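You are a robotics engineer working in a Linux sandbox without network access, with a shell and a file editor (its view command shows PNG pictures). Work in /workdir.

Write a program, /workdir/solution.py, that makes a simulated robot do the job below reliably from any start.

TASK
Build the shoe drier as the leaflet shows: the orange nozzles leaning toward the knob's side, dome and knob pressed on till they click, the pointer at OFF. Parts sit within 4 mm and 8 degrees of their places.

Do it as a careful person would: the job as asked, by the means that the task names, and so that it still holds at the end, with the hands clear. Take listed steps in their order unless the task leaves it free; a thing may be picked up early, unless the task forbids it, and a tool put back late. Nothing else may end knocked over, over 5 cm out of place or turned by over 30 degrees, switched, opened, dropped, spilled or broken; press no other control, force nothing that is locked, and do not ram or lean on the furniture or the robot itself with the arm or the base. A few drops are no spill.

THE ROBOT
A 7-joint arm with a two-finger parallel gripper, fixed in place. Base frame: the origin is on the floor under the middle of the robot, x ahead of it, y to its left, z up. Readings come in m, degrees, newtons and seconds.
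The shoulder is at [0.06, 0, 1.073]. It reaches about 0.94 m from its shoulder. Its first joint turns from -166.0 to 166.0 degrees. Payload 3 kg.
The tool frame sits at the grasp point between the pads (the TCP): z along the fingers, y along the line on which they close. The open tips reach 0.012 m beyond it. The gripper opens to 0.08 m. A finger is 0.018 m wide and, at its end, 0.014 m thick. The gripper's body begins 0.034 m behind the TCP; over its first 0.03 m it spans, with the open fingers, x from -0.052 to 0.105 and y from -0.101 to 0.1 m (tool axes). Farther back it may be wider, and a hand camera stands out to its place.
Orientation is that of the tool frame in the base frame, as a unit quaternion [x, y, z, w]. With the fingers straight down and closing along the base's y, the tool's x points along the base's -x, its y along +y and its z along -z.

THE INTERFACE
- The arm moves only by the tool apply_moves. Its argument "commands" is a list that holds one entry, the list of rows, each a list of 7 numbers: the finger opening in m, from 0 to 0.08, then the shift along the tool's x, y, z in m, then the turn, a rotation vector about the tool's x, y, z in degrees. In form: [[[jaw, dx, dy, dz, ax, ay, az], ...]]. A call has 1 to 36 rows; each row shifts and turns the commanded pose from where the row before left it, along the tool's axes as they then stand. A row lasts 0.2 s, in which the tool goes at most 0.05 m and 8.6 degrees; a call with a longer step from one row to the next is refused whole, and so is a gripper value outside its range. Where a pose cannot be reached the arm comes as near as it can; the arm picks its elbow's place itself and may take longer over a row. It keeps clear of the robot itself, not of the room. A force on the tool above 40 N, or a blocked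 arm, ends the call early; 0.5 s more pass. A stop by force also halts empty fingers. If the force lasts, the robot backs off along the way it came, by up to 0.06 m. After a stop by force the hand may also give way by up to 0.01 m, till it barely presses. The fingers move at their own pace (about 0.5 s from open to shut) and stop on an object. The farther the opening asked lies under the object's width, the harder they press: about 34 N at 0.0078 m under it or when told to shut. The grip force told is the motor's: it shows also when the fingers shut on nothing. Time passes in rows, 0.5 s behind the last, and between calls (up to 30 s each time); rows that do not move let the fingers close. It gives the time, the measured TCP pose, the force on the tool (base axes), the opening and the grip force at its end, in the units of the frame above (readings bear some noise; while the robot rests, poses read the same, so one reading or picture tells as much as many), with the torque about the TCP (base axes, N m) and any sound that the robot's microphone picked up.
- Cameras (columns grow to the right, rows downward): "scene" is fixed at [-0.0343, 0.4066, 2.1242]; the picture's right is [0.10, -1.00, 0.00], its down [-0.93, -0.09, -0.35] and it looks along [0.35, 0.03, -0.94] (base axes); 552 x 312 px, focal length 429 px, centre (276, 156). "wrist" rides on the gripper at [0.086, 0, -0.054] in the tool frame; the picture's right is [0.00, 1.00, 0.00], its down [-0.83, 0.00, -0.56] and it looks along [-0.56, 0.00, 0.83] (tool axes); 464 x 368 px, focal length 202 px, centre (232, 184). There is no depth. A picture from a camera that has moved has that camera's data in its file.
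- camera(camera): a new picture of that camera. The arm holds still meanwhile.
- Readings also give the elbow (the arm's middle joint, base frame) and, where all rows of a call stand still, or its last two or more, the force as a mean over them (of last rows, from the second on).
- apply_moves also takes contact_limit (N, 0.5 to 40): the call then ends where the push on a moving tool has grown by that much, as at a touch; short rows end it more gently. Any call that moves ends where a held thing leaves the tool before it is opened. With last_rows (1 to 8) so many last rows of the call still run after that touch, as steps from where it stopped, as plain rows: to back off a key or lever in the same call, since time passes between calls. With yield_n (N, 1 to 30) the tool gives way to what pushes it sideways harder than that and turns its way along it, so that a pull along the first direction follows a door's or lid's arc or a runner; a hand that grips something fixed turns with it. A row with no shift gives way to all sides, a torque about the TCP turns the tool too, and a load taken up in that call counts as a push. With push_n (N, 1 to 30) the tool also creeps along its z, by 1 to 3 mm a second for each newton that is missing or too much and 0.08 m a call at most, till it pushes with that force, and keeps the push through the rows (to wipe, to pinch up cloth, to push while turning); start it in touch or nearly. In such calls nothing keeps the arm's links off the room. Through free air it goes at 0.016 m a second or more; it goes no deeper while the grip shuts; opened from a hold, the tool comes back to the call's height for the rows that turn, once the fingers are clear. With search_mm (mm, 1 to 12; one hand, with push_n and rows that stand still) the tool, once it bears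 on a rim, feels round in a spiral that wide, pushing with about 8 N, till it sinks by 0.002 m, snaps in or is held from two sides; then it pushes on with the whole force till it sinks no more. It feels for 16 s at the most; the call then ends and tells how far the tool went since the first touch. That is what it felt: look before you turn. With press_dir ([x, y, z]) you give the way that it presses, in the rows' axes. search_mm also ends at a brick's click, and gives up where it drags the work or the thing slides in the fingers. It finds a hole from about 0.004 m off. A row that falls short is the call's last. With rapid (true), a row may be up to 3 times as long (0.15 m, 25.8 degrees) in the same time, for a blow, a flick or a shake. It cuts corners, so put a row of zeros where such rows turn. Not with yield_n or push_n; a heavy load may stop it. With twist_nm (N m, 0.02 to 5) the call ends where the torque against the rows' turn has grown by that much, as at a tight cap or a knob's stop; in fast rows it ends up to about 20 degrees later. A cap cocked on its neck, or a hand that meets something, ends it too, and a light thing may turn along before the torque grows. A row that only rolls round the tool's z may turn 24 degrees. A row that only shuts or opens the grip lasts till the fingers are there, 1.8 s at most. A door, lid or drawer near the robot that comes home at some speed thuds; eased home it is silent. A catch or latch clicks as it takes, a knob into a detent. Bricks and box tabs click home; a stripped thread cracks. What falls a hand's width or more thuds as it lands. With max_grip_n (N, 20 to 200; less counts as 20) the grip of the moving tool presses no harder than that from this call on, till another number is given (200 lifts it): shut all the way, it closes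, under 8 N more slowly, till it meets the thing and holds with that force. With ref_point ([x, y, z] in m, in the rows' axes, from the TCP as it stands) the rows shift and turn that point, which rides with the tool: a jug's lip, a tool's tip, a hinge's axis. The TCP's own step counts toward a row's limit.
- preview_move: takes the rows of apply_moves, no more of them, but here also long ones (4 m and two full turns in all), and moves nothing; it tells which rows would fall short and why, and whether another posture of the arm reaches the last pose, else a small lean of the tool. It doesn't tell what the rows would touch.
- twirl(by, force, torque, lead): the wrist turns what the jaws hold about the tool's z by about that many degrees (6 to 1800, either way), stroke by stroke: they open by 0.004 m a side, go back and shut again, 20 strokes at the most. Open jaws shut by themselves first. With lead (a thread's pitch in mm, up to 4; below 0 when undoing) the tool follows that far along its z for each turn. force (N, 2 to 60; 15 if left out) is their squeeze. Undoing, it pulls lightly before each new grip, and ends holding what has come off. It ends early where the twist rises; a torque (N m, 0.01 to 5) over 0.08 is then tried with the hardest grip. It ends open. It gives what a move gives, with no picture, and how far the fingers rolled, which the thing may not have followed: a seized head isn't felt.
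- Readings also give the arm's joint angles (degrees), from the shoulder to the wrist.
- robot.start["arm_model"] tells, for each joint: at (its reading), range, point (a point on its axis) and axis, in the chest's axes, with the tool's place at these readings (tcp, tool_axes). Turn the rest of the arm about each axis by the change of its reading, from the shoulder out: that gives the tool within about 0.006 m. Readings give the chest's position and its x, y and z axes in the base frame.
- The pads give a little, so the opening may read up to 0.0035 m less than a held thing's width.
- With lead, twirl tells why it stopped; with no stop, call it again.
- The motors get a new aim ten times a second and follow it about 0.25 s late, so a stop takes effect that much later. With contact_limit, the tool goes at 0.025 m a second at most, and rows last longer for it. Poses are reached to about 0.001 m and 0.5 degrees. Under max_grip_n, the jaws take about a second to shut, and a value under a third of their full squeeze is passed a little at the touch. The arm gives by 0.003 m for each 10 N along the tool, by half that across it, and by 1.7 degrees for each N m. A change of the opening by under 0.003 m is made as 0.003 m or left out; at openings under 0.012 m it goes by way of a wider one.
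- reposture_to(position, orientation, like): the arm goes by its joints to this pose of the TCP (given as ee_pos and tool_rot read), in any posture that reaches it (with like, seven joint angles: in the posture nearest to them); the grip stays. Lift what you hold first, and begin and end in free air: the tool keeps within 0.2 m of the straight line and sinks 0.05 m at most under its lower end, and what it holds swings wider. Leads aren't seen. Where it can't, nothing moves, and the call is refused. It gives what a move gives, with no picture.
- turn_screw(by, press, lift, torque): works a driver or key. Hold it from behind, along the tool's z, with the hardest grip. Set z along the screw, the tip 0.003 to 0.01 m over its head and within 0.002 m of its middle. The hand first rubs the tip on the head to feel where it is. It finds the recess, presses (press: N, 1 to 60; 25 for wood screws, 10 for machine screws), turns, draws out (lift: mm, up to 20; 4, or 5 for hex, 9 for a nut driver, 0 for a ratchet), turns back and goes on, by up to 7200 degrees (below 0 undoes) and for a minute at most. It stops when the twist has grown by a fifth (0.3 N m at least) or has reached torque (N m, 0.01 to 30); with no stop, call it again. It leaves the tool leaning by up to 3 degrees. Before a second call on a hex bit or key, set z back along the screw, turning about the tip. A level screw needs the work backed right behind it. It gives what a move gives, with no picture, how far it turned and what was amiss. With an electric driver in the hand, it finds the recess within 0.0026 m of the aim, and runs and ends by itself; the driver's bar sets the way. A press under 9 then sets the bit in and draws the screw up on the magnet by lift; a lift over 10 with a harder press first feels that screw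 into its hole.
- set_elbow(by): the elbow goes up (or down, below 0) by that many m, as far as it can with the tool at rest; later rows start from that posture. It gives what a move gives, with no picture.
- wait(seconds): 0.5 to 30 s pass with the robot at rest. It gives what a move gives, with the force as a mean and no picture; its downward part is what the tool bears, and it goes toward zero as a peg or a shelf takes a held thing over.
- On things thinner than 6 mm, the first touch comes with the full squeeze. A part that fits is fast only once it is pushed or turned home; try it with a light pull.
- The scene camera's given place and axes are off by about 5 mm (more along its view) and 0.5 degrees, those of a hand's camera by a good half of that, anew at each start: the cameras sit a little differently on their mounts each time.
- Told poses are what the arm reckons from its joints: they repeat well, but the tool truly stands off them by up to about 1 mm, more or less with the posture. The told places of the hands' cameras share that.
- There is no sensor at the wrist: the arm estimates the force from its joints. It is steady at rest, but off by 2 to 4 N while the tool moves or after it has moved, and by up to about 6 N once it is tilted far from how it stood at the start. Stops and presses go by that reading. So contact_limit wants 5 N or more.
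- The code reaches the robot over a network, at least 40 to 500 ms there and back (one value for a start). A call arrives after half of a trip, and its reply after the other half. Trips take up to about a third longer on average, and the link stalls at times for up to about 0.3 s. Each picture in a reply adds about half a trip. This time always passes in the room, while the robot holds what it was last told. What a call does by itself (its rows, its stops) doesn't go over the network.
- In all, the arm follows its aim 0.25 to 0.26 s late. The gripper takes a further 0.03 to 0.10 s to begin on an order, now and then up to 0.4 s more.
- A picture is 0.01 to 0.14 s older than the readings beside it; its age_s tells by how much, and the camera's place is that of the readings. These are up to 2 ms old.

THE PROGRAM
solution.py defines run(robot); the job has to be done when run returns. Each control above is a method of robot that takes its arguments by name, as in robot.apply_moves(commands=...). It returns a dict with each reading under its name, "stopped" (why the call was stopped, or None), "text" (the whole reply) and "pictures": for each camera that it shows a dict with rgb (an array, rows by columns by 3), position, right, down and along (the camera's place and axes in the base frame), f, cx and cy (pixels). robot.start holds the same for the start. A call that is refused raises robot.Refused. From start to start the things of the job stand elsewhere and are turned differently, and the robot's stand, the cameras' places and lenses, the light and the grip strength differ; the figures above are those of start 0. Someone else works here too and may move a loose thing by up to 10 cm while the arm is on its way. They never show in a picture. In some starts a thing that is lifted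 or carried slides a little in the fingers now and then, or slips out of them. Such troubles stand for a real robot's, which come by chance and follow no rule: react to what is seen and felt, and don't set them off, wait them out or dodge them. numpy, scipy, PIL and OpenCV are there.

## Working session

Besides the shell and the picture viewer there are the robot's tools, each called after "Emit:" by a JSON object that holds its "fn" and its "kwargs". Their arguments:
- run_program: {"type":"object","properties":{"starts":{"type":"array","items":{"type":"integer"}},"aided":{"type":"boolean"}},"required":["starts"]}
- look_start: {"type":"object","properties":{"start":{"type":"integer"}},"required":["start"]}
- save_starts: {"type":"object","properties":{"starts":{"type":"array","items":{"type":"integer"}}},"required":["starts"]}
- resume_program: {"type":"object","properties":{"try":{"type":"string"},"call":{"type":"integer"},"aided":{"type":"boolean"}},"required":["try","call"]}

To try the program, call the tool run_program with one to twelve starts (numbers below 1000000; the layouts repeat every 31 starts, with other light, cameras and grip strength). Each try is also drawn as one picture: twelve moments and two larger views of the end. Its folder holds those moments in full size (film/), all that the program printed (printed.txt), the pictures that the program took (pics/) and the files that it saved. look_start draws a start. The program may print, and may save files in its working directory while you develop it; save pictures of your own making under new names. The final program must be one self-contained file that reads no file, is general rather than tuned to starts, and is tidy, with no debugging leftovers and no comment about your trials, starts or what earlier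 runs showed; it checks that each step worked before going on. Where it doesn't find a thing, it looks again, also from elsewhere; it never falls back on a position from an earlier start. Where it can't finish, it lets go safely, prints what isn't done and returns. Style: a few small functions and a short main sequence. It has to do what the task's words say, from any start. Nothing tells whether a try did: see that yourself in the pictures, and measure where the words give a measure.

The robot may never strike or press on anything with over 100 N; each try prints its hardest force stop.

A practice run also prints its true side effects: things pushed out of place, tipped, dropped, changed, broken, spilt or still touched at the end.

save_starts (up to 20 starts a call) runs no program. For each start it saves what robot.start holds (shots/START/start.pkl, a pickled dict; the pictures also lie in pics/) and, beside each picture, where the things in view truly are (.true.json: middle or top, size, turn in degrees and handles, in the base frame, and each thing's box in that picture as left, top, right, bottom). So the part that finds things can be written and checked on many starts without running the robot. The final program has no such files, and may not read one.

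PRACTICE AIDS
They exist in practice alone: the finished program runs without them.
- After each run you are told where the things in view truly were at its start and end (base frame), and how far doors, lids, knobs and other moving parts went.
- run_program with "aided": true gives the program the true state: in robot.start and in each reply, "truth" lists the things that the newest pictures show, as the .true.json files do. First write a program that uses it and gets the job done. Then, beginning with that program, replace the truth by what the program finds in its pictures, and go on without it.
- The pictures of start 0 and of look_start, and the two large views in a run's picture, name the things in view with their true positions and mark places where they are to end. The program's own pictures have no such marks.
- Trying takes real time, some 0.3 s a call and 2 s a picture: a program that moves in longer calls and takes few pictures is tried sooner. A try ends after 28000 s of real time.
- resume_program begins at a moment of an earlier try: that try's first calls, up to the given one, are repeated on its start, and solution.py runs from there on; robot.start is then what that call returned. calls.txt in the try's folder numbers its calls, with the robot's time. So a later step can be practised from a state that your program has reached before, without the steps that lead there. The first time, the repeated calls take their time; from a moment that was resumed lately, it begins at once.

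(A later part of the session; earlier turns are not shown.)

Emit:
{"fn": "run_program", "kwargs": {"starts": [93,94,95,96,97,98,99,100,101,102,103,104], "aided": true}}

```text
start 93: the program ran to its end; ended at 703 s after 399 calls; force stops 0; side effects: none; picture: runs/025_start93/film.png
truly, at the start (base frame, m): drier base middle [0.561, 0.499, 0.779], turned -134.0 degrees; cedar plug middle [0.579, 0.34, 0.755], turned 134.0 degrees; drip collar middle [0.307, 0.573, 0.751], turned -167.0 degrees; long air duct middle [0.381, 0.3, 0.82], turned 48.0 degrees; shoe nozzle middle [0.702, 0.281, 0.771], turned -8.0 degrees; short air duct middle [0.63, 0.304, 0.79], turned -33.0 degrees; glove nozzle middle [0.465, 0.292, 0.775], turned -15.0 degrees; drip collar middle [0.265, 0.762, 0.751], turned 132.0 degrees; long air duct middle [0.095, 0.718, 0.82], turned -72.0 degrees; shoe nozzle middle [0.635, 0.157, 0.771], turned 100.0 degrees; short air duct middle [0.775, 0.472, 0.79], turned -47.0 degrees; glove nozzle middle [0.7, 0.106, 0.775], turned 24.0 degrees; vent dome middle [0.198, 0.487, 0.758], turned 150.0 degrees; timer knob middle [0.596, 0.257, 0.75], turned -137.0 degrees
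truly, at the end (base frame, m): drier base middle [0.561, 0.499, 0.779], turned -134.0 degrees; drip collar middle [0.627, 0.518, 0.806], turned 46.0 degrees; long air duct middle [0.627, 0.518, 0.875], turned -134.0 degrees; shoe nozzle middle [0.535, 0.44, 0.964], turned -134.0 degrees; short air duct middle [0.605, 0.623, 0.845], turned 45.0 degrees; glove nozzle middle [0.438, 0.451, 0.912], turned -134.0 degrees; drip collar middle [0.544, 0.432, 0.806], turned -135.0 degrees; long air duct middle [0.543, 0.432, 0.875], turned 45.0 degrees; shoe nozzle middle [0.619, 0.526, 0.964], turned -134.0 degrees; short air duct middle [0.437, 0.451, 0.845], turned 46.0 degrees; glove nozzle middle [0.605, 0.623, 0.912], turned -135.0 degrees; vent dome middle [0.555, 0.567, 0.814], turned 162.0 degrees; timer knob middle [0.492, 0.503, 0.807], turned -137.0 degrees
The shoe drier is built.

start 94: the program ran to its end; ended at 1706 s after 749 calls; force stops 3, the hardest at 50 N; side effects: none; picture: runs/025_start94/film.png
truly, at the start (base frame, m): drier base middle [0.547, 0.499, 0.779], turned 106.0 degrees; cedar plug middle [0.393, 0.362, 0.755], turned -75.0 degrees; drip collar middle [0.24, 0.541, 0.751], turned 145.0 degrees; long air duct middle [0.447, 0.731, 0.82], turned 96.0 degrees; shoe nozzle middle [0.696, 0.284, 0.771], turned -44.0 degrees; short air duct middle [0.788, 0.33, 0.79], turned -65.0 degrees; glove nozzle middle [0.51, 0.259, 0.775], turned 180.0 degrees; drip collar middle [0.268, 0.721, 0.751], turned 47.0 degrees; long air duct middle [0.378, 0.758, 0.82], turned 116.0 degrees; shoe nozzle middle [0.595, 0.187, 0.771], turned -138.0 degrees; short air duct middle [0.87, 0.374, 0.79], turned -51.0 degrees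; glove nozzle middle [0.614, 0.245, 0.775], turned 121.0 degrees; vent dome middle [0.294, 0.416, 0.758], turned -53.0 degrees; timer knob middle [0.448, 0.31, 0.75], turned -84.0 degrees
truly, at the end (base frame, m): drier base middle [0.547, 0.499, 0.779], turned 106.0 degrees; drip collar middle [0.498, 0.548, 0.806], turned 105.0 degrees; long air duct middle [0.498, 0.548, 0.875], turned 107.0 degrees; shoe nozzle middle [0.542, 0.435, 0.964], turned 106.0 degrees; short air duct middle [0.633, 0.399, 0.845], turned 106.0 degrees; glove nozzle middle [0.508, 0.259, 0.775], turned 180.0 degrees; drip collar middle [0.531, 0.432, 0.806], turned 107.0 degrees; long air duct middle [0.531, 0.432, 0.875], turned 106.0 degrees; shoe nozzle middle [0.51, 0.551, 0.964], turned 106.0 degrees; short air duct middle [0.923, 0.329, 0.752], turned 50.0 degrees; glove nozzle middle [0.626, 0.231, 0.775], turned 124.0 degrees; vent dome middle [0.609, 0.47, 0.814], turned 24.0 degrees; timer knob middle [0.585, 0.557, 0.807], turned 106.0 degrees
Trouble: the plug is not where it was
Trouble: the dome slipped out of the fingers
Trouble: the short duct slipped out of the fingers
Trouble: the shoe nozzle slipped out of the fingers
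Trouble: no shoe nozzle was found that can be taken
Trouble: the arm was stopped on its way
Trouble: the arm was stopped on its way
Trouble: no shoe nozzle was found that can be taken
Trouble: the arm was stopped on its way
Trouble: the shoe nozzle is not where it was
Trouble: no short duct was found that can be taken
Trouble: no short duct was found that can be taken
Not mounted: short duct, glove nozzle, glove nozzle

start 95: the program ran to its end; ended at 823 s after 406 calls; force stops 0; side effects: none; picture: runs/025_start95/film.png
truly, at the start (base frame, m): drier base middle [0.493, 0.55, 0.779], turned 57.0 degrees; cedar plug middle [0.29, 0.432, 0.755], turned 58.0 degrees; drip collar middle [0.32, 0.834, 0.751], turned 98.0 degrees; long air duct middle [0.284, 0.64, 0.82], turned -98.0 degrees; shoe nozzle middle [0.392, 0.324, 0.771], turned -159.0 degrees; short air duct middle [0.661, 0.334, 0.79], turned -15.0 degrees; glove nozzle middle [0.544, 0.32, 0.775], turned -51.0 degrees; drip collar middle [0.088, 0.703, 0.751], turned -36.0 degrees; long air duct middle [0.384, 0.684, 0.82], turned -158.0 degrees; shoe nozzle middle [0.601, 0.404, 0.771], turned 108.0 degrees; short air duct middle [0.694, 0.525, 0.79], turned -48.0 degrees; glove nozzle middle [0.64, 0.269, 0.775], turned -104.0 degrees; vent dome middle [0.21, 0.559, 0.758], turned -95.0 degrees; timer knob middle [0.491, 0.251, 0.75], turned 108.0 degrees
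truly, at the end (base frame, m): drier base middle [0.493, 0.55, 0.779], turned 57.0 degrees; drip collar middle [0.496, 0.619, 0.806], turned 57.0 degrees; long air duct middle [0.497, 0.619, 0.875], turned -123.0 degrees; shoe nozzle middle [0.442, 0.511, 0.964], turned 56.0 degrees; short air duct middle [0.475, 0.419, 0.845], turned 57.0 degrees; glove nozzle middle [0.475, 0.42, 0.912], turned -123.0 degrees; drip collar middle [0.432, 0.518, 0.806], turned -122.0 degrees; long air duct middle [0.432, 0.518, 0.875], turned -124.0 degrees; shoe nozzle middle [0.507, 0.612, 0.964], turned 57.0 degrees; short air duct middle [0.604, 0.621, 0.845], turned 57.0 degrees; glove nozzle middle [0.604, 0.621, 0.912], turned 57.0 degrees; vent dome middle [0.513, 0.484, 0.814], turned -34.0 degrees; timer knob middle [0.561, 0.56, 0.807], turned 61.0 degrees
The shoe drier is built.

start 96: the program ran to its end; ended at 909 s after 448 calls; force stops 0; side effects: none; picture: runs/025_start96/film.png
truly, at the start (base frame, m): drier base middle [0.452, 0.515, 0.779], turned 130.0 degrees; cedar plug middle [0.263, 0.491, 0.755], turned -52.0 degrees; drip collar middle [0.292, 0.695, 0.751], turned 152.0 degrees; long air duct middle [0.029, 0.704, 0.82], turned -152.0 degrees; shoe nozzle middle [0.629, 0.354, 0.771], turned 91.0 degrees; short air duct middle [0.686, 0.582, 0.79], turned -69.0 degrees; glove nozzle middle [0.42, 0.28, 0.775], turned 83.0 degrees; drip collar middle [0.111, 0.807, 0.751], turned -77.0 degrees; long air duct middle [0.406, 0.81, 0.82], turned -61.0 degrees; shoe nozzle middle [0.559, 0.245, 0.771], turned -136.0 degrees; short air duct middle [0.762, 0.447, 0.79], turned -55.0 degrees; glove nozzle middle [0.577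, 0.153, 0.775], turned 17.0 degrees; vent dome middle [0.158, 0.623, 0.758], turned -138.0 degrees; timer knob middle [0.368, 0.4, 0.75], turned 164.0 degrees
truly, at the end (base frame, m): drier base middle [0.452, 0.515, 0.779], turned 130.0 degrees; drip collar middle [0.465, 0.448, 0.806], turned -50.0 degrees; long air duct middle [0.387, 0.539, 0.875], turned -50.0 degrees; shoe nozzle middle [0.396, 0.547, 0.964], turned 131.0 degrees; short air duct middle [0.572, 0.459, 0.845], turned -50.0 degrees; glove nozzle middle [0.572, 0.459, 0.912], turned 132.0 degrees; drip collar middle [0.387, 0.539, 0.806], turned -50.0 degrees; long air duct middle [0.465, 0.447, 0.875], turned -50.0 degrees; shoe nozzle middle [0.473, 0.455, 0.964], turned 130.0 degrees; short air duct middle [0.416, 0.642, 0.845], turned 130.0 degrees; glove nozzle middle [0.416, 0.642, 0.912], turned 130.0 degrees; vent dome middle [0.521, 0.514, 0.814], turned 141.0 degrees; timer knob middle [0.463, 0.583, 0.807], turned 129.0 degrees
The shoe drier is built.

start 97: the program ran to its end; ended at 723 s after 372 calls; force stops 0; side effects: none; picture: runs/025_start97/film.png
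truly, at the start (base frame, m): drier base middle [0.456, 0.499, 0.779], turned -134.0 degrees; cedar plug middle [0.478, 0.212, 0.755], turned 100.0 degrees; drip collar middle [0.269, 0.555, 0.751], turned 121.0 degrees; long air duct middle [0.363, 0.844, 0.82], turned 163.0 degrees; shoe nozzle middle [0.53, 0.339, 0.771], turned 88.0 degrees; short air duct middle [0.584, 0.297, 0.79], turned -63.0 degrees; glove nozzle middle [0.556, 0.164, 0.775], turned 15.0 degrees; drip collar middle [0.206, 0.752, 0.751], turned -42.0 degrees; long air duct middle [0.375, 0.642, 0.82], turned -43.0 degrees; shoe nozzle middle [0.629, 0.25, 0.771], turned -58.0 degrees; short air duct middle [0.754, 0.206, 0.79], turned -39.0 degrees; glove nozzle middle [0.598, 0.109, 0.775], turned -10.0 degrees; vent dome middle [0.154, 0.499, 0.758], turned 167.0 degrees; timer knob middle [0.388, 0.278, 0.75], turned -23.0 degrees
truly, at the end (base frame, m): drier base middle [0.456, 0.498, 0.779], turned -134.0 degrees; drip collar middle [0.439, 0.431, 0.806], turned -133.0 degrees; long air duct middle [0.522, 0.518, 0.875], turned -132.0 degrees; shoe nozzle middle [0.513, 0.527, 0.964], turned -132.0 degrees; short air duct middle [0.499, 0.623, 0.845], turned 46.0 degrees; glove nozzle middle [0.334, 0.45, 0.912], turned -132.0 degrees; drip collar middle [0.522, 0.518, 0.806], turned -133.0 degrees; long air duct middle [0.44, 0.432, 0.875], turned 46.0 degrees; shoe nozzle middle [0.431, 0.439, 0.964], turned -133.0 degrees; short air duct middle [0.334, 0.449, 0.845], turned 48.0 degrees; glove nozzle middle [0.499, 0.623, 0.912], turned -133.0 degrees; vent dome middle [0.45, 0.567, 0.814], turned -39.0 degrees; timer knob middle [0.387, 0.502, 0.807], turned -134.0 degrees
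The shoe drier is built.

start 98: the program ran to its end; ended at 1464 s after 575 calls; force stops 0; side effects: none; picture: runs/025_start98/film.png
truly, at the start (base frame, m): drier base middle [0.204, 0.603, 0.779], turned 0.0 degrees; cedar plug middle [0.221, 0.408, 0.755], turned -6.0 degrees; drip collar middle [-0.055, 0.524, 0.751], turned -172.0 degrees; long air duct middle [0.167, 0.758, 0.82], turned 80.0 degrees; shoe nozzle middle [0.349, 0.46, 0.771], turned -72.0 degrees; short air duct middle [0.472, 0.672, 0.79], turned -7.0 degrees; glove nozzle middle [0.469, 0.45, 0.775], turned 136.0 degrees; drip collar middle [-0.235, 0.453, 0.751], turned 13.0 degrees; long air duct middle [-0.075, 0.83, 0.82], turned -129.0 degrees; shoe nozzle middle [0.481, 0.557, 0.771], turned 107.0 degrees; short air duct middle [0.524, 0.771, 0.79], turned 34.0 degrees; glove nozzle middle [0.563, 0.522, 0.775], turned 44.0 degrees; vent dome middle [0.138, 0.444, 0.758], turned -171.0 degrees; timer knob middle [0.418, 0.384, 0.75], turned 144.0 degrees
truly, at the end (base frame, m): drier base middle [0.242, 0.621, 0.779], turned -13.0 degrees; drip collar middle [0.192, 0.668, 0.806], turned -13.0 degrees; long air duct middle [0.257, 0.772, 0.753], turned -10.0 degrees; shoe nozzle middle [-0.251, 0.504, 0.771], turned 32.0 degrees; short air duct middle [0.472, 0.672, 0.79], turned -7.0 degrees; glove nozzle middle [0.469, 0.45, 0.775], turned 136.0 degrees; drip collar middle [0.309, 0.641, 0.806], turned -13.0 degrees; long air duct middle [0.192, 0.668, 0.875], turned 169.0 degrees; shoe nozzle middle [0.481, 0.557, 0.771], turned 107.0 degrees; short air duct middle [-0.097, 0.401, 0.79], turned 21.0 degrees; glove nozzle middle [0.563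, 0.522, 0.775], turned 44.0 degrees; vent dome middle [0.187, 0.58, 0.814], turned 64.0 degrees; timer knob middle [0.275, 0.56, 0.807], turned -11.0 degrees
Trouble: the long duct is not where it was
Trouble: no long duct was found that can be taken
Trouble: no long duct was found that can be taken
Trouble: no long duct was found that can be taken
Trouble: no long duct was found that can be taken
Trouble: no long duct was found that can be taken
Trouble: no long duct was found that can be taken
Trouble: no long duct was found that can be taken
Trouble: no long duct was found that can be taken
Trouble: no long duct was found that can be taken
Trouble: no long duct was found that can be taken
Trouble: no long duct was found that can be taken
Not mounted: long duct, shoe nozzle, shoe nozzle, short duct, short duct, glove nozzle, glove nozzle

start 99: the program ran to its end; ended at 706 s after 372 calls; force stops 0; side effects: none; picture: runs/025_start99/film.png
truly, at the start (base frame, m): drier base middle [0.594, 0.447, 0.779], turned 33.0 degrees; cedar plug middle [0.289, 0.471, 0.755], turned 133.0 degrees; drip collar middle [0.265, 0.571, 0.751], turned 38.0 degrees; long air duct middle [0.234, 0.813, 0.82], turned 103.0 degrees; shoe nozzle middle [0.712, 0.214, 0.771], turned -47.0 degrees; short air duct middle [0.808, 0.393, 0.79], turned -27.0 degrees; glove nozzle middle [0.504, 0.218, 0.775], turned 25.0 degrees; drip collar middle [0.328, 0.704, 0.751], turned 13.0 degrees; long air duct middle [0.516, 0.614, 0.82], turned -80.0 degrees; shoe nozzle middle [0.733, 0.067, 0.771], turned -20.0 degrees; short air duct middle [0.78, 0.327, 0.79], turned -19.0 degrees; glove nozzle middle [0.779, 0.205, 0.775], turned -119.0 degrees;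 vent dome middle [0.349, 0.384, 0.758], turned 52.0 degrees; timer knob middle [0.396, 0.285, 0.75], turned 51.0 degrees
truly, at the end (base frame, m): drier base middle [0.594, 0.447, 0.779], turned 33.0 degrees; drip collar middle [0.626, 0.508, 0.806], turned 32.0 degrees; long air duct middle [0.626, 0.508, 0.875], turned -148.0 degrees; shoe nozzle middle [0.632, 0.497, 0.964], turned 32.0 degrees; short air duct middle [0.522, 0.336, 0.845], turned -147.0 degrees; glove nozzle middle [0.522, 0.335, 0.912], turned 33.0 degrees; drip collar middle [0.525, 0.444, 0.806], turned 33.0 degrees; long air duct middle [0.525, 0.443, 0.875], turned -148.0 degrees; shoe nozzle middle [0.531, 0.434, 0.964], turned 32.0 degrees; short air duct middle [0.724, 0.465, 0.845], turned 33.0 degrees; glove nozzle middle [0.724, 0.465, 0.912], turned 33.0 degrees; vent dome middle [0.584, 0.379, 0.814], turned 88.0 degrees; timer knob middle [0.66, 0.427, 0.807], turned 34.0 degrees
The shoe drier is built.

start 100: the program ran to its end; ended at 622 s after 386 calls; force stops 0; side effects: none; picture: runs/025_start100/film.png
truly, at the start (base frame, m): drier base middle [0.474, 0.423, 0.779], turned -38.0 degrees; cedar plug middle [0.248, 0.36, 0.755], turned 175.0 degrees; drip collar middle [0.271, 0.593, 0.751], turned -40.0 degrees; long air duct middle [0.366, 0.688, 0.82], turned 65.0 degrees; shoe nozzle middle [0.572, 0.198, 0.771], turned -71.0 degrees; short air duct middle [0.671, 0.472, 0.79], turned -20.0 degrees; glove nozzle middle [0.402, 0.205, 0.775], turned -66.0 degrees; drip collar middle [0.174, 0.739, 0.751], turned -60.0 degrees; long air duct middle [0.301, 0.735, 0.82], turned 45.0 degrees; shoe nozzle middle [0.71, 0.216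, 0.771], turned -150.0 degrees; short air duct middle [0.62, 0.261, 0.79], turned -47.0 degrees; glove nozzle middle [0.625, 0.143, 0.775], turned -170.0 degrees; vent dome middle [0.177, 0.492, 0.758], turned -57.0 degrees; timer knob middle [0.363, 0.267, 0.75], turned 82.0 degrees
truly, at the end (base frame, m): drier base middle [0.473, 0.422, 0.779], turned -38.0 degrees; drip collar middle [0.542, 0.413, 0.806], turned -39.0 degrees; long air duct middle [0.541, 0.412, 0.875], turned -39.0 degrees; shoe nozzle middle [0.534, 0.403, 0.964], turned -39.0 degrees; short air duct middle [0.534, 0.305, 0.845], turned -39.0 degrees; glove nozzle middle [0.533, 0.305, 0.912], turned 142.0 degrees; drip collar middle [0.448, 0.487, 0.806], turned -38.0 degrees; long air duct middle [0.447, 0.486, 0.875], turned -38.0 degrees; shoe nozzle middle [0.44, 0.477, 0.964], turned -39.0 degrees; short air duct middle [0.345, 0.453, 0.845], turned 142.0 degrees; glove nozzle middle [0.345, 0.453, 0.912], turned 142.0 degrees; vent dome middle [0.406, 0.409, 0.814], turned 49.0 degrees; timer knob middle [0.477, 0.354, 0.807], turned -38.0 degrees
Trouble: the dome slipped out of the fingers
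The shoe drier is built.

start 101: the program ran to its end; ended at 608 s after 363 calls; force stops 0; side effects: none; picture: runs/025_start101/film.png
truly, at the start (base frame, m): drier base middle [0.477, 0.448, 0.779], turned -34.0 degrees; cedar plug middle [0.35, 0.293, 0.755], turned -168.0 degrees; drip collar middle [0.212, 0.512, 0.751], turned -44.0 degrees; long air duct middle [0.367, 0.806, 0.82], turned 101.0 degrees; shoe nozzle middle [0.571, 0.231, 0.771], turned -63.0 degrees; short air duct middle [0.721, 0.384, 0.79], turned -71.0 degrees; glove nozzle middle [0.432, 0.176, 0.775], turned 119.0 degrees; drip collar middle [0.182, 0.718, 0.751], turned -71.0 degrees; long air duct middle [0.368, 0.621, 0.82], turned 137.0 degrees; shoe nozzle middle [0.68, 0.193, 0.771], turned -41.0 degrees; short air duct middle [0.719, 0.3, 0.79], turned -48.0 degrees; glove nozzle middle [0.497, 0.182, 0.775], turned 141.0 degrees; vent dome middle [0.096, 0.556, 0.758], turned -38.0 degrees; timer knob middle [0.435, 0.249, 0.75], turned -37.0 degrees
truly, at the end (base frame, m): drier base middle [0.477, 0.448, 0.779], turned -34.0 degrees; drip collar middle [0.447, 0.51, 0.806], turned 146.0 degrees; long air duct middle [0.546, 0.443, 0.875], turned -34.0 degrees; shoe nozzle middle [0.54, 0.433, 0.964], turned -33.0 degrees; short air duct middle [0.546, 0.335, 0.845], turned 146.0 degrees; glove nozzle middle [0.547, 0.335, 0.912], turned 145.0 degrees; drip collar middle [0.546, 0.443, 0.806], turned 146.0 degrees; long air duct middle [0.446, 0.509, 0.875], turned -34.0 degrees; shoe nozzle middle [0.439, 0.499, 0.964], turned -34.0 degrees; short air duct middle [0.347, 0.469, 0.845], turned 146.0 degrees; glove nozzle middle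 [0.347, 0.469, 0.912], turned -33.0 degrees; vent dome middle [0.411, 0.429, 0.814], turned 82.0 degrees; timer knob middle [0.486, 0.379, 0.807], turned -34.0 degrees
The shoe drier is built.

start 102: the program ran to its end; ended at 753 s after 430 calls; force stops 0; side effects: none; picture: runs/025_start102/film.png
truly, at the start (base frame, m): drier base middle [0.428, 0.436, 0.779], turned -37.0 degrees; cedar plug middle [0.284, 0.36, 0.755], turned 28.0 degrees; drip collar middle [0.425, 0.711, 0.751], turned -14.0 degrees; long air duct middle [0.272, 0.726, 0.82], turned 118.0 degrees; shoe nozzle middle [0.572, 0.282, 0.771], turned -68.0 degrees; short air duct middle [0.662, 0.349, 0.79], turned -19.0 degrees; glove nozzle middle [0.527, 0.162, 0.775], turned 36.0 degrees; drip collar middle [0.022, 0.653, 0.751], turned -69.0 degrees; long air duct middle [0.195, 0.618, 0.82], turned 70.0 degrees; shoe nozzle middle [0.814, 0.276, 0.771], turned 134.0 degrees; short air duct middle [0.679, 0.278, 0.79], turned -8.0 degrees; glove nozzle middle [0.645, 0.14, 0.775], turned -153.0 degrees; vent dome middle [0.134, 0.55, 0.758], turned 101.0 degrees; timer knob middle [0.389, 0.237, 0.75], turned -26.0 degrees
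truly, at the end (base frame, m): drier base middle [0.427, 0.435, 0.779], turned -37.0 degrees; drip collar middle [0.496, 0.426, 0.806], turned 143.0 degrees; long air duct middle [0.496, 0.426, 0.875], turned -36.0 degrees; shoe nozzle middle [0.393, 0.489, 0.964], turned -37.0 degrees; short air duct middle [0.489, 0.319, 0.845], turned -37.0 degrees; glove nozzle middle [0.489, 0.319, 0.912], turned -37.0 degrees; drip collar middle [0.4, 0.499, 0.806], turned 143.0 degrees; long air duct middle [0.4, 0.499, 0.875], turned -37.0 degrees; shoe nozzle middle [0.489, 0.416, 0.964], turned -36.0 degrees; short air duct middle [0.298, 0.464, 0.845], turned -37.0 degrees; glove nozzle middle [0.298, 0.464, 0.912], turned 143.0 degrees; vent dome middle [0.36, 0.421, 0.814], turned 62.0 degrees; timer knob middle [0.432, 0.366, 0.807], turned -37.0 degrees
Trouble: the long duct slipped out of the fingers
Trouble: the short duct slipped out of the fingers
The shoe drier is built.

start 103: the program ran to its end; ended at 858 s after 512 calls; force stops 0; side effects: none; picture: runs/025_start103/film.png
truly, at the start (base frame, m): drier base middle [0.502, 0.481, 0.779], turned 116.0 degrees; cedar plug middle [0.269, 0.345, 0.755], turned 70.0 degrees; drip collar middle [0.096, 0.6, 0.751], turned -134.0 degrees; long air duct middle [0.412, 0.711, 0.82], turned -149.0 degrees; shoe nozzle middle [0.616, 0.271, 0.771], turned 14.0 degrees; short air duct middle [0.733, 0.389, 0.79], turned -41.0 degrees; glove nozzle middle [0.578, 0.215, 0.775], turned -37.0 degrees; drip collar middle [0.299, 0.629, 0.751], turned -115.0 degrees; long air duct middle [0.165, 0.692, 0.82], turned 88.0 degrees; shoe nozzle middle [0.699, 0.102, 0.771], turned -175.0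 degrees; short air duct middle [0.737, 0.192, 0.79], turned -57.0 degrees; glove nozzle middle [0.617, 0.146, 0.775], turned -27.0 degrees; vent dome middle [0.226, 0.526, 0.758], turned 60.0 degrees; timer knob middle [0.402, 0.285, 0.75], turned 11.0 degrees
truly, at the end (base frame, m): drier base middle [0.502, 0.48, 0.779], turned 116.0 degrees; drip collar middle [0.445, 0.519, 0.806], turned -64.0 degrees; long air duct middle [0.445, 0.52, 0.875], turned -64.0 degrees; shoe nozzle middle [0.455, 0.525, 0.964], turned 117.0 degrees; short air duct middle [0.498, 0.613, 0.845], turned 116.0 degrees; glove nozzle middle [0.498, 0.613, 0.912], turned -64.0 degrees; drip collar middle [0.498, 0.411, 0.806], turned 117.0 degrees; long air duct middle [0.497, 0.412, 0.875], turned 116.0 degrees; shoe nozzle middle [0.508, 0.417, 0.964], turned 116.0 degrees; short air duct middle [0.604, 0.397, 0.845], turned -64.0 degrees; glove nozzle middle [0.604, 0.397, 0.912], turned -63.0 degrees; vent dome middle [0.568, 0.463, 0.814], turned -78.0 degrees; timer knob middle [0.529, 0.544, 0.807], turned 117.0 degrees
Trouble: the dome is not where it was
Trouble: the dome slipped out of the fingers
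Trouble: the short duct slipped out of the fingers
The shoe drier is built.

start 104: the program ran to its end; ended at 1274 s after 622 calls; force stops 0; side effects: none; picture: runs/025_start104/film.png
truly, at the start (base frame, m): drier base middle [0.534, 0.385, 0.779], turned -44.0 degrees; cedar plug middle [0.361, 0.553, 0.755], turned 103.0 degrees; drip collar middle [0.253, 0.626, 0.751], turned -47.0 degrees; long air duct middle [0.535, 0.712, 0.82], turned -130.0 degrees; shoe nozzle middle [0.674, 0.244, 0.771], turned -62.0 degrees; short air duct middle [0.711, 0.171, 0.79], turned -74.0 degrees; glove nozzle middle [0.638, 0.124, 0.775], turned 128.0 degrees; drip collar middle [0.385, 0.725, 0.751], turned 155.0 degrees; long air duct middle [0.223, 0.482, 0.82], turned 102.0 degrees; shoe nozzle middle [0.81, 0.077, 0.771], turned 88.0 degrees; short air duct middle [0.764, 0.232, 0.79], turned -19.0 degrees; glove nozzle middle [0.691, 0.048, 0.775], turned -86.0 degrees; vent dome middle [0.353, 0.276, 0.758], turned -173.0 degrees; timer knob middle [0.454, 0.19, 0.75], turned 15.0 degrees; shoe drier leaflet middle [0.706, 0.516, 0.873], turned -43.0 degrees
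truly, at the end (base frame, m): drier base middle [0.534, 0.385, 0.779], turned -44.0 degrees; drip collar middle [0.514, 0.452, 0.806], turned -44.0 degrees; long air duct middle [0.6, 0.367, 0.875], turned 135.0 degrees; shoe nozzle middle [0.592, 0.359, 0.964], turned -45.0 degrees; short air duct middle [0.581, 0.261, 0.845], turned 134.0 degrees; glove nozzle middle [0.581, 0.262, 0.912], turned -46.0 degrees; drip collar middle [0.6, 0.368, 0.806], turned -44.0 degrees; long air duct middle [0.515, 0.451, 0.875], turned -44.0 degrees; shoe nozzle middle [0.506, 0.443, 0.964], turned -44.0 degrees; short air duct middle [0.409, 0.429, 0.845], turned 137.0 degrees; glove nozzle middle [0.41, 0.429, 0.912], turned 137.0 degrees; vent dome middle [0.465, 0.379, 0.814], turned 144.0 degrees; timer knob middle [0.529, 0.316, 0.807], turned -44.0 degrees; shoe drier leaflet middle [0.706, 0.516, 0.873], turned -43.0 degrees
Trouble: the knob slipped out of the fingers
Trouble: the collar slipped out of the fingers
Trouble: the drier's base was not found
Trouble: the drier's base was not found
Trouble: the shoe nozzle slipped out of the fingers
Trouble: the short duct slipped out of the fingers
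The shoe drier is built.
```

```bash
cd /workdir && python lg.py 025_start94 70; python lg.py 025_start98 40
```

```text
== 025_start94 aside: short duct,glove nozzle,glove nozzle,glove nozzle,glove nozzle,glove nozzle,glove nozzle,shoe nozzle,shoe nozzle
  [41] TRUTH cedar plug [0.379, 0.41, 0.755] -76.0 tilt 0 d0.050
  [43] !! inspect the plug is not where it was
  [144] dome #103 rep t211.4 [424.3, 470.6, 903.6] F[-0.4, -1.1, -0.6] w0.0  thud the held thing left the tool; the commanded pose is now the measured one [50.0, 21.0, 3.3, 116.4, -8.3, 43.9, -74.5]
  [145] !! mount the dome slipped out of the fingers
  [155] TRUTH vent dome [0.422, 0.513, 0.758] -67.0 tilt 0 d0.161
  [374] !! set_down the short duct slipped out of the fingers
  [384] TRUTH short air duct [0.923, 0.329, 0.752] 50.0 tilt 90 d0.079
  [583] !! mount the shoe nozzle slipped out of the fingers
  [592] TRUTH shoe nozzle [0.57, 0.235, 0.757] -91.0 tilt 90 d0.056
  [593] TRUTH glove nozzle [0.617, 0.247, 0.775] 123.0 tilt 0 d0.004
  [649] !! next_move no shoe nozzle was found that can be taken
  [733] glove nozzle #415 app t889.8 [422.1, 619.9, 844.5] F[0.6, -2.1, -0.3] w0.0211   stopped in row 3: the force on the tool passed its limit at 42 N (the readings are from after the stop); the commanded pose is now the measured one
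  [734] !! set_down the arm was stopped on its way
  [831] glove nozzle grip d[-2.1, 0.2, -5.7] r[0.7, 1.0, -0.8] a0.71 MULTI
  [832] glove nozzle #468 app t1036.0 [420.1, 619.5, 846.2] F[0.8, -1.0, -1.7] w0.0207   stopped in row 3: the force on the tool passed its limit at 43 N (the readings are from after the stop); the commanded pose is now the measured one
  [833] !! set_down the arm was stopped on its way
  [909] !! next_move no shoe nozzle was found that can be taken
  [993] glove nozzle #551 app t1258.3 [423.0, 619.5, 839.9] F[0.5, 0.5, -0.8] w0.0215   stopped in row 4: the force on the tool passed its limit at 50 N (the readings are from after the stop); the commanded pose is now the measured one
  [994] !! set_down the arm was stopped on its way
  [1078] shoe nozzle = approach True strain 37.3 lean 5 w 0.0391 FALLEN
  [1093] TRUTH shoe nozzle [0.712, 0.281, 0.803] -131.0 tilt 90 d0.036 held
  [1101] TRUTH shoe nozzle [0.712, 0.281, 0.757] -55.0 tilt 90 d0.021 held
  [1111] shoe nozzle = approach True strain 15.5 lean -20 w 0.0385 FALLEN
  [1128] TRUTH shoe nozzle [0.47, 0.339, 0.817] -170.0 tilt 15 d0.156 held
  [1137] !! inspect the shoe nozzle is not where it was
  [1237] shoe nozzle > wriggle
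  [1239] shoe nozzle = insert False clicked False d[0.2, 0.8, 19.7] r[-0.0, 0.1, -0.0]
  [1252] shoe nozzle > wriggle
  [1305] !! next_move no short duct was found that can be taken
  [1370] !! next_move no short duct was found that can be taken
  [1376] end 1706.3 real 1573 cpu 440 3, the hardest at 50 N
  low: 42:settle plug 0.01, 414:fit short duct 0.22, 415:fit short duct 0.23, 416:fit short duct 0.23, 417:fit short duct 0.24, 418:fit short duct 0.17, 419:fit short duct 0.24, 420:fit short duct 0.24, 421:fit short duct 0.27, 422:fit short duct 0.24
== 025_start98 aside: shoe nozzle,short duct
  [275] REFUSED reposture_to it found no way there; nothing moved [122.  36.   0.  88.   0.  83.   0.] [86.3, 30.4, 0.8, 97.9, 7.7, 76.7, 13.5]
  [310] REFUSED reposture_to it found no way there; nothing moved [127.  -8.   0. 140. -46.  70. -48.] [102.1, 14.4, 3.6, 110.4, -43.4, 58.5, -75.2]
  [331] TRUTH drier base [0.242, 0.621, 0.779] -13.0 tilt 0 d0.042
  [332] TRUTH cedar plug [0.187, 0.581, 0.811] 81.0 tilt 0 d0.041
  [333] TRUTH drip collar [0.192, 0.668, 0.806] -13.0 tilt 0 d0.057
  [334] TRUTH long air duct [0.257, 0.772, 0.753] -10.0 tilt 90 d0.113
  [335] TRUTH drip collar [0.309, 0.641, 0.806] -13.0 tilt 0 d0.045
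  [336] TRUTH vent dome [0.187, 0.58, 0.814] 64.0 tilt 0 d0.040
  [337] TRUTH timer knob [0.275, 0.56, 0.807] -11.0 tilt 0 d0.028
  [339] !! inspect the long duct is not where it was
  [354] REFUSED reposture_to it found no way there; nothing moved [123.   1.   0. 103.   0.  87.   0.] [82.0, 0.9, 23.4, 102.6, -0.4, 86.6, 0.5]
  [360] REFUSED reposture_to it found no way there; nothing moved [ 120.   30.    0.   67.   -0.   68. -180.] [91.4, 25.2, 32.3, 79.0, -5.5, 74.6, -115.9]
  [428] !! next_move no long duct was found that can be taken
  [470] !! next_move no long duct was found that can be taken
  [482] REFUSED reposture_to it found no way there; nothing moved [132.   1.   0. 103.  -0.  87.   0.] [82.5, 1.3, 32.2, 102.3, -0.8, 86.9, 0.6]
  [488] REFUSED reposture_to it found no way there; nothing moved [ 129.   30.    0.   67.    0.   68. -180.] [100.5, 27.4, 33.4, 78.7, -7.2, 75.0, -114.6]
  [515] !! next_move no long duct was found that can be taken
  [557] !! next_move no long duct was found that can be taken
  [597] !! next_move no long duct was found that can be taken
  [612] REFUSED reposture_to it found no way there; nothing moved [ 117.   30.    0.   67.    0.   68. -180.] [85.7, 0.9, 34.3, 102.6, -0.6, 86.6, 0.4]
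  [640] !! next_move no long duct was found that can be taken
  [681] !! next_move no long duct was found that can be taken
  [693] REFUSED reposture_to it found no way there; nothing moved [132.   1.   0. 103.  -0.  87.   0.] [82.1, 1.3, 32.6, 102.1, -0.8, 87.0, 0.7]
  [699] REFUSED reposture_to it found no way there; nothing moved [ 129.   30.    0.   67.    0.   68. -180.] [100.7, 26.9, 32.9, 78.5, -6.6, 75.2, -114.8]
  [725] !! next_move no long duct was found that can be taken
  [767] !! next_move no long duct was found that can be taken
  [807] !! next_move no long duct was found that can be taken
  [822] REFUSED reposture_to it found no way there; nothing moved [ 117.   30.    0.   67.    0.   68. -180.] [85.5, 1.0, 34.5, 102.6, -0.6, 86.7, 0.3]
  [850] !! next_move no long duct was found that can be taken
  [856] end 1464.1 real 1736 cpu 869 None
  low: 338:settle long duct 0.02
```

```bash
cd /workdir && for s in 93 95 96 97 99 100 101 102 103 104; do python lg.py 025_start$s 16 | cut -c1-170; done
```

```text
== 025_start93 aside: short duct,short duct
  [384] long duct = approach False strain 0.0 lean -0 w 0.0260
  [464] shoe nozzle > wriggle
  [685] glove nozzle > wriggle
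  [741] end 703.0 real 704 cpu 82 None
  low: 38:fit collar 0.26, 39:fit collar 0.24, 40:fit collar 0.28, 41:fit collar 0.28, 42:fit collar 0.28, 43:fit collar 0.27, 44:fit collar 0.29, 45:fit collar 0.29
== 025_start95 aside: long duct,collar,short duct
  [743] end 823.0 real 730 cpu 86 None
  low: 36:fit plug 0.26, 37:fit plug 0.28, 38:fit plug 0.33, 39:fit plug 0.34
== 025_start96 aside: knob,collar,long duct,short duct
  [501] shoe nozzle > wriggle
  [503] shoe nozzle = insert False clicked False d[0.4, 0.6, 19.8] r[-0.0, 0.0, -0.1]
  [516] shoe nozzle > wriggle
  [518] shoe nozzle > search
  [562] shoe nozzle > wriggle
  [564] shoe nozzle = insert False clicked False d[1.0, 1.0, 19.8] r[0.5, -0.4, -0.4]
  [577] shoe nozzle > wriggle
  [649] REFUSED reposture_to it found no way there; nothing moved [60. 53.  0. 49.  5. 91. 19.] [31.4, 55.3, 2.0, 51.3, -1.4, 59.8, -181.3]
  [754] glove nozzle > wriggle
  [811] end 909.0 real 927 cpu 67 None
== 025_start97 aside: long duct
  [443] shoe nozzle grip d[0.2, -1.7, 0.2] r[-0.4, 0.3, 0.4] a0.52 MULTI
  [581] glove nozzle > wriggle
  [683] end 722.7 real 664 cpu 53 None
== 025_start99 aside: short duct
  [350] REFUSED reposture_to it found no way there; nothing moved [ 59.  51.   2.  56.  -0.  70. -10.] [80.9, 57.6, 3.2, 44.2, -24.9, 71.2, -105.0]
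  [409] shoe nozzle > wriggle
  [682] end 705.6 real 654 cpu 60 None
== 025_start100 aside: 
  [95] !! mount the dome slipped out of the fingers
  [105] TRUTH vent dome [0.178, 0.488, 0.758] -65.0 tilt 0 d0.004
  [591] glove nozzle grip d[-0.7, -0.3, -4.8] r[0.0, 0.3, -0.5] a0.67 MULTI
  [695] end 622.5 real 575 cpu 68 None
== 025_start101 aside: long duct
  [168] collar = approach False strain 1.4 lean -0 w 0.0402
  [405] shoe nozzle > wriggle
  [675] end 607.6 real 592 cpu 57 None
== 025_start102 aside: 
  [61] plug grip d[0.3, -0.2, -5.1] r[-0.5, -0.0, 0.1] a0.69 MULTI
  [273] long duct #153 rep t275.7 [351.2, 628.0, 1000.5] F[-1.5, 0.6, 0.0] w0.0  thud the held thing left the tool; the commanded pose is now the measured one [61.9, 29.0
  [274] !! mount the long duct slipped out of the fingers
  [283] TRUTH long air duct [0.354, 0.63, 0.82] 42.0 tilt 1 d0.126
  [546] short duct #301 rep t535.5 [642.9, 349.4, 977.7] F[1.4, 1.3, 0.9] w0.0  thud the held thing left the tool; the commanded pose is now the measured one [32.2, 27.7,
  [547] !! mount the short duct slipped out of the fingers
  [556] TRUTH short air duct [0.644, 0.345, 0.79] -42.0 tilt 0 d0.018
  [769] end 753.3 real 686 cpu 81 None
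== 025_start103 aside: short duct,short duct
  [84] TRUTH vent dome [0.14, 0.48, 0.758] 60.0 tilt 0 d0.098
  [86] !! inspect the dome is not where it was
  [143] dome #101 rep t194.0 [265.1, 515.6, 899.8] F[8.6, -3.4, -1.5] w0.0  thud the held thing left the tool; the commanded pose is now the measured one [68.1, 15.4, 0.5
  [144] !! mount the dome slipped out of the fingers
  [154] TRUTH vent dome [0.219, 0.53, 0.758] 18.0 tilt 0 d0.008
  [588] !! take the short duct slipped out of the fingers
  [598] TRUTH short air duct [0.78, 0.35, 0.752] -40.0 tilt 90 d0.072
  [643] short duct = approach True strain 29.3 lean -0 w 0.0181 FALLEN
  [657] TRUTH short air duct [0.746, 0.245, 0.797] -68.0 tilt 90 d0.054
  [665] TRUTH short air duct [0.746, 0.246, 0.752] 20.0 tilt 90 d0.045
  [675] short duct = approach True strain 17.0 lean 40 w 0.0181 FALLEN
  [691] TRUTH short air duct [0.538, 0.293, 0.835] 61.0 tilt 180 d0.124 held
  [699] TRUTH short air duct [0.538, 0.294, 0.79] 61.0 tilt 180 d0.045 held
  [727] TRUTH short air duct [0.499, 0.613, 0.9] 117.0 tilt 180 d0.239 held
  [734] TRUTH short air duct [0.498, 0.613, 0.874] 116.0 tilt 179 d0.026 held
  [744] TRUTH short air duct [0.498, 0.612, 0.845] 116.0 tilt 180 d0.029 held
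  low: 85:settle dome 0.02
== 025_start104 aside: long duct,short duct
  [137] knob #85 rep t172.8 [509.1, 272.8, 869.2] F[-0.6, 0.3, -0.8] w0.0  thud the held thing left the tool; the commanded pose is now the measured one [32.0, 16.5, -0.8
  [138] !! mount the knob slipped out of the fingers
  [147] TRUTH timer knob [0.434, 0.26, 0.75] 15.0 tilt 0 d0.073
  [281] collar #171 app t347.2 [385.2, 724.0, 941.9] F[0.6, 0.4, -0.8] w0.0  thud stopped in row 6: the held thing left the tool; the commanded pose is now the measured o
  [282] !! mount the collar slipped out of the fingers
  [317] !! survey the drier's base was not found
  [351] !! survey the drier's base was not found
  [602] shoe nozzle #383 app t774.0 [800.2, 76.9, 1029.7] F[0.7, 0.3, 0.1] w0.0  thud stopped in row 8: the held thing left the tool; the commanded pose is now the measur
  [603] !! mount the shoe nozzle slipped out of the fingers
  [613] TRUTH shoe nozzle [0.821, 0.078, 0.771] 130.0 tilt 0 d0.011
  [670] TRUTH shoe nozzle [0.508, 0.443, 1.013] -45.0 tilt 8 d0.355 held
  [794] !! take the short duct slipped out of the fingers
  [915] glove nozzle > wriggle
  [917] glove nozzle = insert False clicked False d[0.6, 0.9, 21.0] r[0.2, 0.0, -0.0]
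  [926] glove nozzle > wriggle
  [928] glove nozzle > search
```

```bash
cd /workdir && sed -n 268,345p runs/025_start98/log.txt | cut -c1-220; grep -n "= survey" runs/025_start98/log.txt | cut -c1-900 | head -4
```

```text
   #148 shot 36
     settle shoe nozzle a0.64 d[-0.7, 0.1, 1.5] r[0.0, -0.0, 0.7]
   #149 app t302.8 [359.3, 464.6, 783.1] F[1.5, 3.8, 5.0] w0.0496      
   #150 app t304.3 [359.2, 464.4, 783.1] F[2.8, 1.6, 4.8] w0.0339      
   #151 app t306.4 [357.5, 464.3, 826.5] F[-1.5, 2.0, -0.1] w0.0339      
> set_down shoe nozzle
   #152 app t308.3 [357.3, 464.2, 907.6] F[-0.3, 1.6, 0.8] w0.0339      
   #153 rep t311.1 [64.9, 577.8, 907.7] F[-1.5, 1.6, 2.3] w0.0339    [86.3, 30.4, 0.8, 97.9, 7.7, 76.7, 13.5]  
   REFUSED reposture_to it found no way there; nothing moved [122.  36.   0.  88.   0.  83.   0.] [86.3, 30.4, 0.8, 97.9, 7.7, 76.7, 13.5]
   #155 app t315.9 [-257.4, 510.9, 907.5] F[0.7, 1.0, 2.4] w0.0339      
   #156 app t319.3 [-258.6, 512.6, 827.2] F[1.2, 0.9, 2.1] w0.0339      
   #157 shot 37
     grip d[-0.6, -0.6, 0.8] r[-0.6, -0.3, -0.6] a0.56 
   #158 app t321.7 [-256.0, 512.5, 802.4] F[0.2, 1.3, 2.1] w0.0339      
   #159 app t324.4 [-256.7, 513.2, 783.4] F[0.1, 2.1, 4.2] w0.0339 {'contact_limit': 7}  CL   
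   #160 app t326.1 [-256.6, 513.3, 783.4] F[0.3, 2.5, 3.1] w0.0508      
   #161 app t328.2 [-256.6, 512.5, 828.1] F[0.3, 2.4, 0.9] w0.0508      
 > inspect shoe nozzle
   #162 shot 38
     settle shoe nozzle a0.61 d[-0.3, 0.6, 0.5] r[-0.0, -0.0, 0.2]
> next_move 
> approach short duct
   #163 app t339.6 [-256.8, 512.4, 979.8] F[1.1, 1.1, 1.2] w0.0339      
   #164 rep t342.4 [96.5, 778.8, 952.6] F[0.6, 0.1, -1.0] w0.0339    [82.2, 46.3, 11.1, 69.1, -22.7, 59.6, -62.7]  
   #165 rep t345.2 [522.9, 771.5, 980.1] F[3.6, 0.4, -1.9] w0.0339    [59.4, 60.2, 0.9, 52.8, -35.6, 29.1, -132.1]  
   #166 app t348.3 [522.2, 771.5, 869.7] F[4.6, 0.5, -0.7] w0.0339      
 > inspect short duct
   #167 shot 39
     settle short duct a0.77 d[0.8, 0.0, 0.1] r[0.0, 0.0, -3.0]
  = approach True strain 11.2 lean 45 w 0.0180
> take short duct
   #168 app t350.3 [524.3, 771.6, 859.7] F[4.6, -0.1, -0.2] w0.0339      
   #169 app t352.6 [523.3, 770.7, 826.1] F[4.2, 1.6, -0.1] w0.0339 {'contact_limit': 8}     
 > inspect short duct
   #170 shot 40
     settle short duct a0.74 d[-0.0, -0.0, 0.1] r[0.0, 0.0, 0.3]
   #171 app t354.6 [523.6, 771.4, 825.6] F[5.5, 0.8, -2.2] w0.0339      
   #172 app t356.1 [523.5, 771.4, 825.3] F[5.5, 0.8, -2.1] w0.018      
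   #173 app t358.1 [522.7, 771.3, 869.5] F[4.9, 0.4, -0.8] w0.018      
> set_down short duct
   #174 app t360.6 [522.6, 771.4, 1010.7] F[4.7, 1.5, -0.5] w0.018      
   #175 rep t362.6 [207.1, 775.0, 1020.9] F[4.4, 1.3, -0.5] w0.018    [82.3, 36.4, 1.0, 80.8, -39.1, 45.7, -103.4]  
   #176 rep t364.6 [-20.3, 618.4, 1023.3] F[4.1, 0.7, 0.0] w0.018    [102.1, 14.4, 3.6, 110.4, -43.4, 58.5, -75.2]  
   REFUSED reposture_to it found no way there; nothing moved [127.  -8.   0. 140. -46.  70. -48.] [102.1, 14.4, 3.6, 110.4, -43.4, 58.5, -75.2]
   #178 app t373.5 [-96.1, 399.2, 1009.5] F[4.5, 2.0, -0.7] w0.018      
   #179 app t377.2 [-96.6, 400.2, 869.9] F[4.2, 1.9, 0.3] w0.018      
   #180 shot 41
     grip d[-0.5, 0.1, 0.1] r[0.3, 0.2, -0.4] a0.63 
   #181 app t379.5 [-97.0, 399.3, 845.2] F[4.5, 2.1, -0.2] w0.018      
   #182 app t382.2 [-97.0, 400.9, 825.1] F[4.7, 1.1, 1.0] w0.018 {'contact_limit': 7}  CL   
   #183 app t383.9 [-96.9, 400.9, 825.1] F[4.8, 1.2, 0.5] w0.034      
   #184 app t386.0 [-96.7, 400.7, 870.3] F[3.7, 1.2, -0.1] w0.034      
 > inspect short duct
   #185 shot 42
     settle short duct a0.73 d[0.3, 0.4, -0.1] r[0.0, 0.0, 0.1]
> next_move 
> approach long duct
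   #186 app t390.6 [-96.3, 401.0, 940.3] F[4.0, 1.9, -1.1] w0.042      
   #187 rep t392.7 [-56.4, 433.7, 815.1] F[1.1, 2.2, 2.7] w0.042    [57.0, 55.4, 61.5, 113.4, -55.0, 96.8, -45.8]  
   #188 rep t394.6 [33.5, 565.8, 782.6] F[-4.5, 0.3, 1.2] w0.042    [69.1, 53.2, 31.6, 88.3, -27.9, 83.0, -66.0]  
   #189 rep t396.7 [166.0, 758.8, 940.5] F[0.8, 0.4, -0.1] w0.042    [80.5, 48.9, 2.5, 63.8, -2.0, 67.5, -84.8]  
   #190 app t398.2 [165.7, 758.6, 928.3] F[-0.2, 1.2, 0.4] w0.042      
 > inspect long duct
   #191 shot 43
  TRUTH drier base [0.242, 0.621, 0.779] -13.0 tilt 0 d0.042 
  TRUTH cedar plug [0.187, 0.581, 0.811] 81.0 tilt 0 d0.041 
  TRUTH drip collar [0.192, 0.668, 0.806] -13.0 tilt 0 d0.057 
  TRUTH long air duct [0.257, 0.772, 0.753] -10.0 tilt 90 d0.113 
  TRUTH drip collar [0.309, 0.641, 0.806] -13.0 tilt 0 d0.045 
  TRUTH vent dome [0.187, 0.58, 0.814] 64.0 tilt 0 d0.040 
  TRUTH timer knob [0.275, 0.56, 0.807] -11.0 tilt 0 d0.028 
     settle long duct a0.02 d[-0.7, -0.8, -0.0] r[-0.1, 0.0, -82.7]
  !! inspect the long duct is not where it was
  !! approach the long duct is not where it was
> back_off 
   #192 app t400.7 [165.7, 758.5, 928.1] F[-0.3, 1.2, 0.5] w0.052      
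   #193 app t402.9 [165.6, 758.9, 973.0] F[0.7, 1.1, 0.1] w0.052      
> survey 
37:  = survey base [203.2, 603.6, 740.0] y0.0 t0.0; leaflet [272.1, 952.5, 742.4] y2.8 t0.1; shoe nozzle [468.8, 554.3, 740.0] y106.2 t0.0; shoe nozzle [359.8, 464.6, 740.2] y-70.9 t0.0; glove nozzle [469.1, 450.5, 740.2] y137.3 t0.0; glove nozzle [562.3, 522.3, 740.1] y43.2 t0.0; plug [221.1, 408.7, 738.7] y95.1 t0.0; long duct [165.9, 758.7, 740.2] y77.8 t0.0; long duct [-76.4, 830.1, 740.4] y51.1 t0.0; collar [-236.2, 453.3, 739.6] y7.5 t0.0; collar [-55.6, 524.2, 739.9] y4.6 t0.0; short duct [522.8, 771.3, 740.2] y37.2 t0.0; short duct [471.0, 671.8, 740.3] y-8.5 t0.0; dome [137.6, 444.3, 740.0] y7.2 t0.0; knob [417.0, 384.9, 740.0] y146.0 t0.0 | cam [-0.3, -1.4, -0.0] [-0.26 -0.19 -0.07] bare 526
384:  = survey base [241.7, 621.7, 740.0] y-12.9 t0.0; leaflet [271.7, 952.3, 742.7] y2.8 t0.1; shoe nozzle [-257.5, 514.1, 739.9] y32.1 t0.0; shoe nozzle [469.1, 554.1, 740.0] y107.1 t0.0; glove nozzle [469.2, 450.5, 740.1] y136.9 t0.0; glove nozzle [562.4, 522.4, 740.0] y44.0 t0.0; long duct [334.7, 758.1, 753.1] y-94.8 t90.0; long duct [-76.2, 830.1, 740.4] y51.0 t0.0; short duct [471.1, 671.6, 740.0] y-5.4 t0.0; short duct [-97.5, 400.2, 740.0] y19.9 t0.0 | cam [-0.3, -1.4, -0.0] [-0.26 -0.19 -0.07] bare 567
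469:  = survey base [241.7, 621.8, 740.0] y-12.9 t0.0; leaflet [272.1, 952.6, 742.3] y2.8 t0.1; shoe nozzle [-257.6, 514.7, 740.0] y31.0 t0.0; shoe nozzle [468.5, 554.6, 740.1] y105.8 t0.0; glove nozzle [562.3, 522.4, 740.0] y43.9 t0.0; glove nozzle [469.2, 450.5, 740.2] y137.6 t0.0; long duct [177.1, 786.2, 752.9] y91.3 t90.1; short duct [470.9, 671.8, 740.2] y-5.9 t0.0; short duct [-97.1, 399.9, 740.1] y25.1 t0.0 | cam [-0.3, -1.4, -0.0] [-0.26 -0.19 -0.07] bare 567
514:  = survey base [241.8, 621.7, 740.0] y-12.9 t0.0; leaflet [272.1, 952.3, 742.2] y2.8 t0.1; shoe nozzle [469.0, 554.3, 739.9] y106.1 t0.0; shoe nozzle [-257.6, 514.2, 740.1] y32.8 t0.0; glove nozzle [469.1, 450.5, 740.0] y137.1 t0.0; glove nozzle [562.5, 522.6, 740.0] y43.7 t0.0; long duct [334.5, 758.4, 752.6] y87.4 t89.9; short duct [471.2, 671.7, 740.1] y-7.8 t0.0; short duct [-97.2, 400.4, 740.0] y22.3 t0.0 | cam [-0.3, -1.4, -0.0] [-0.26 -0.19 -0.07] bare 564
```

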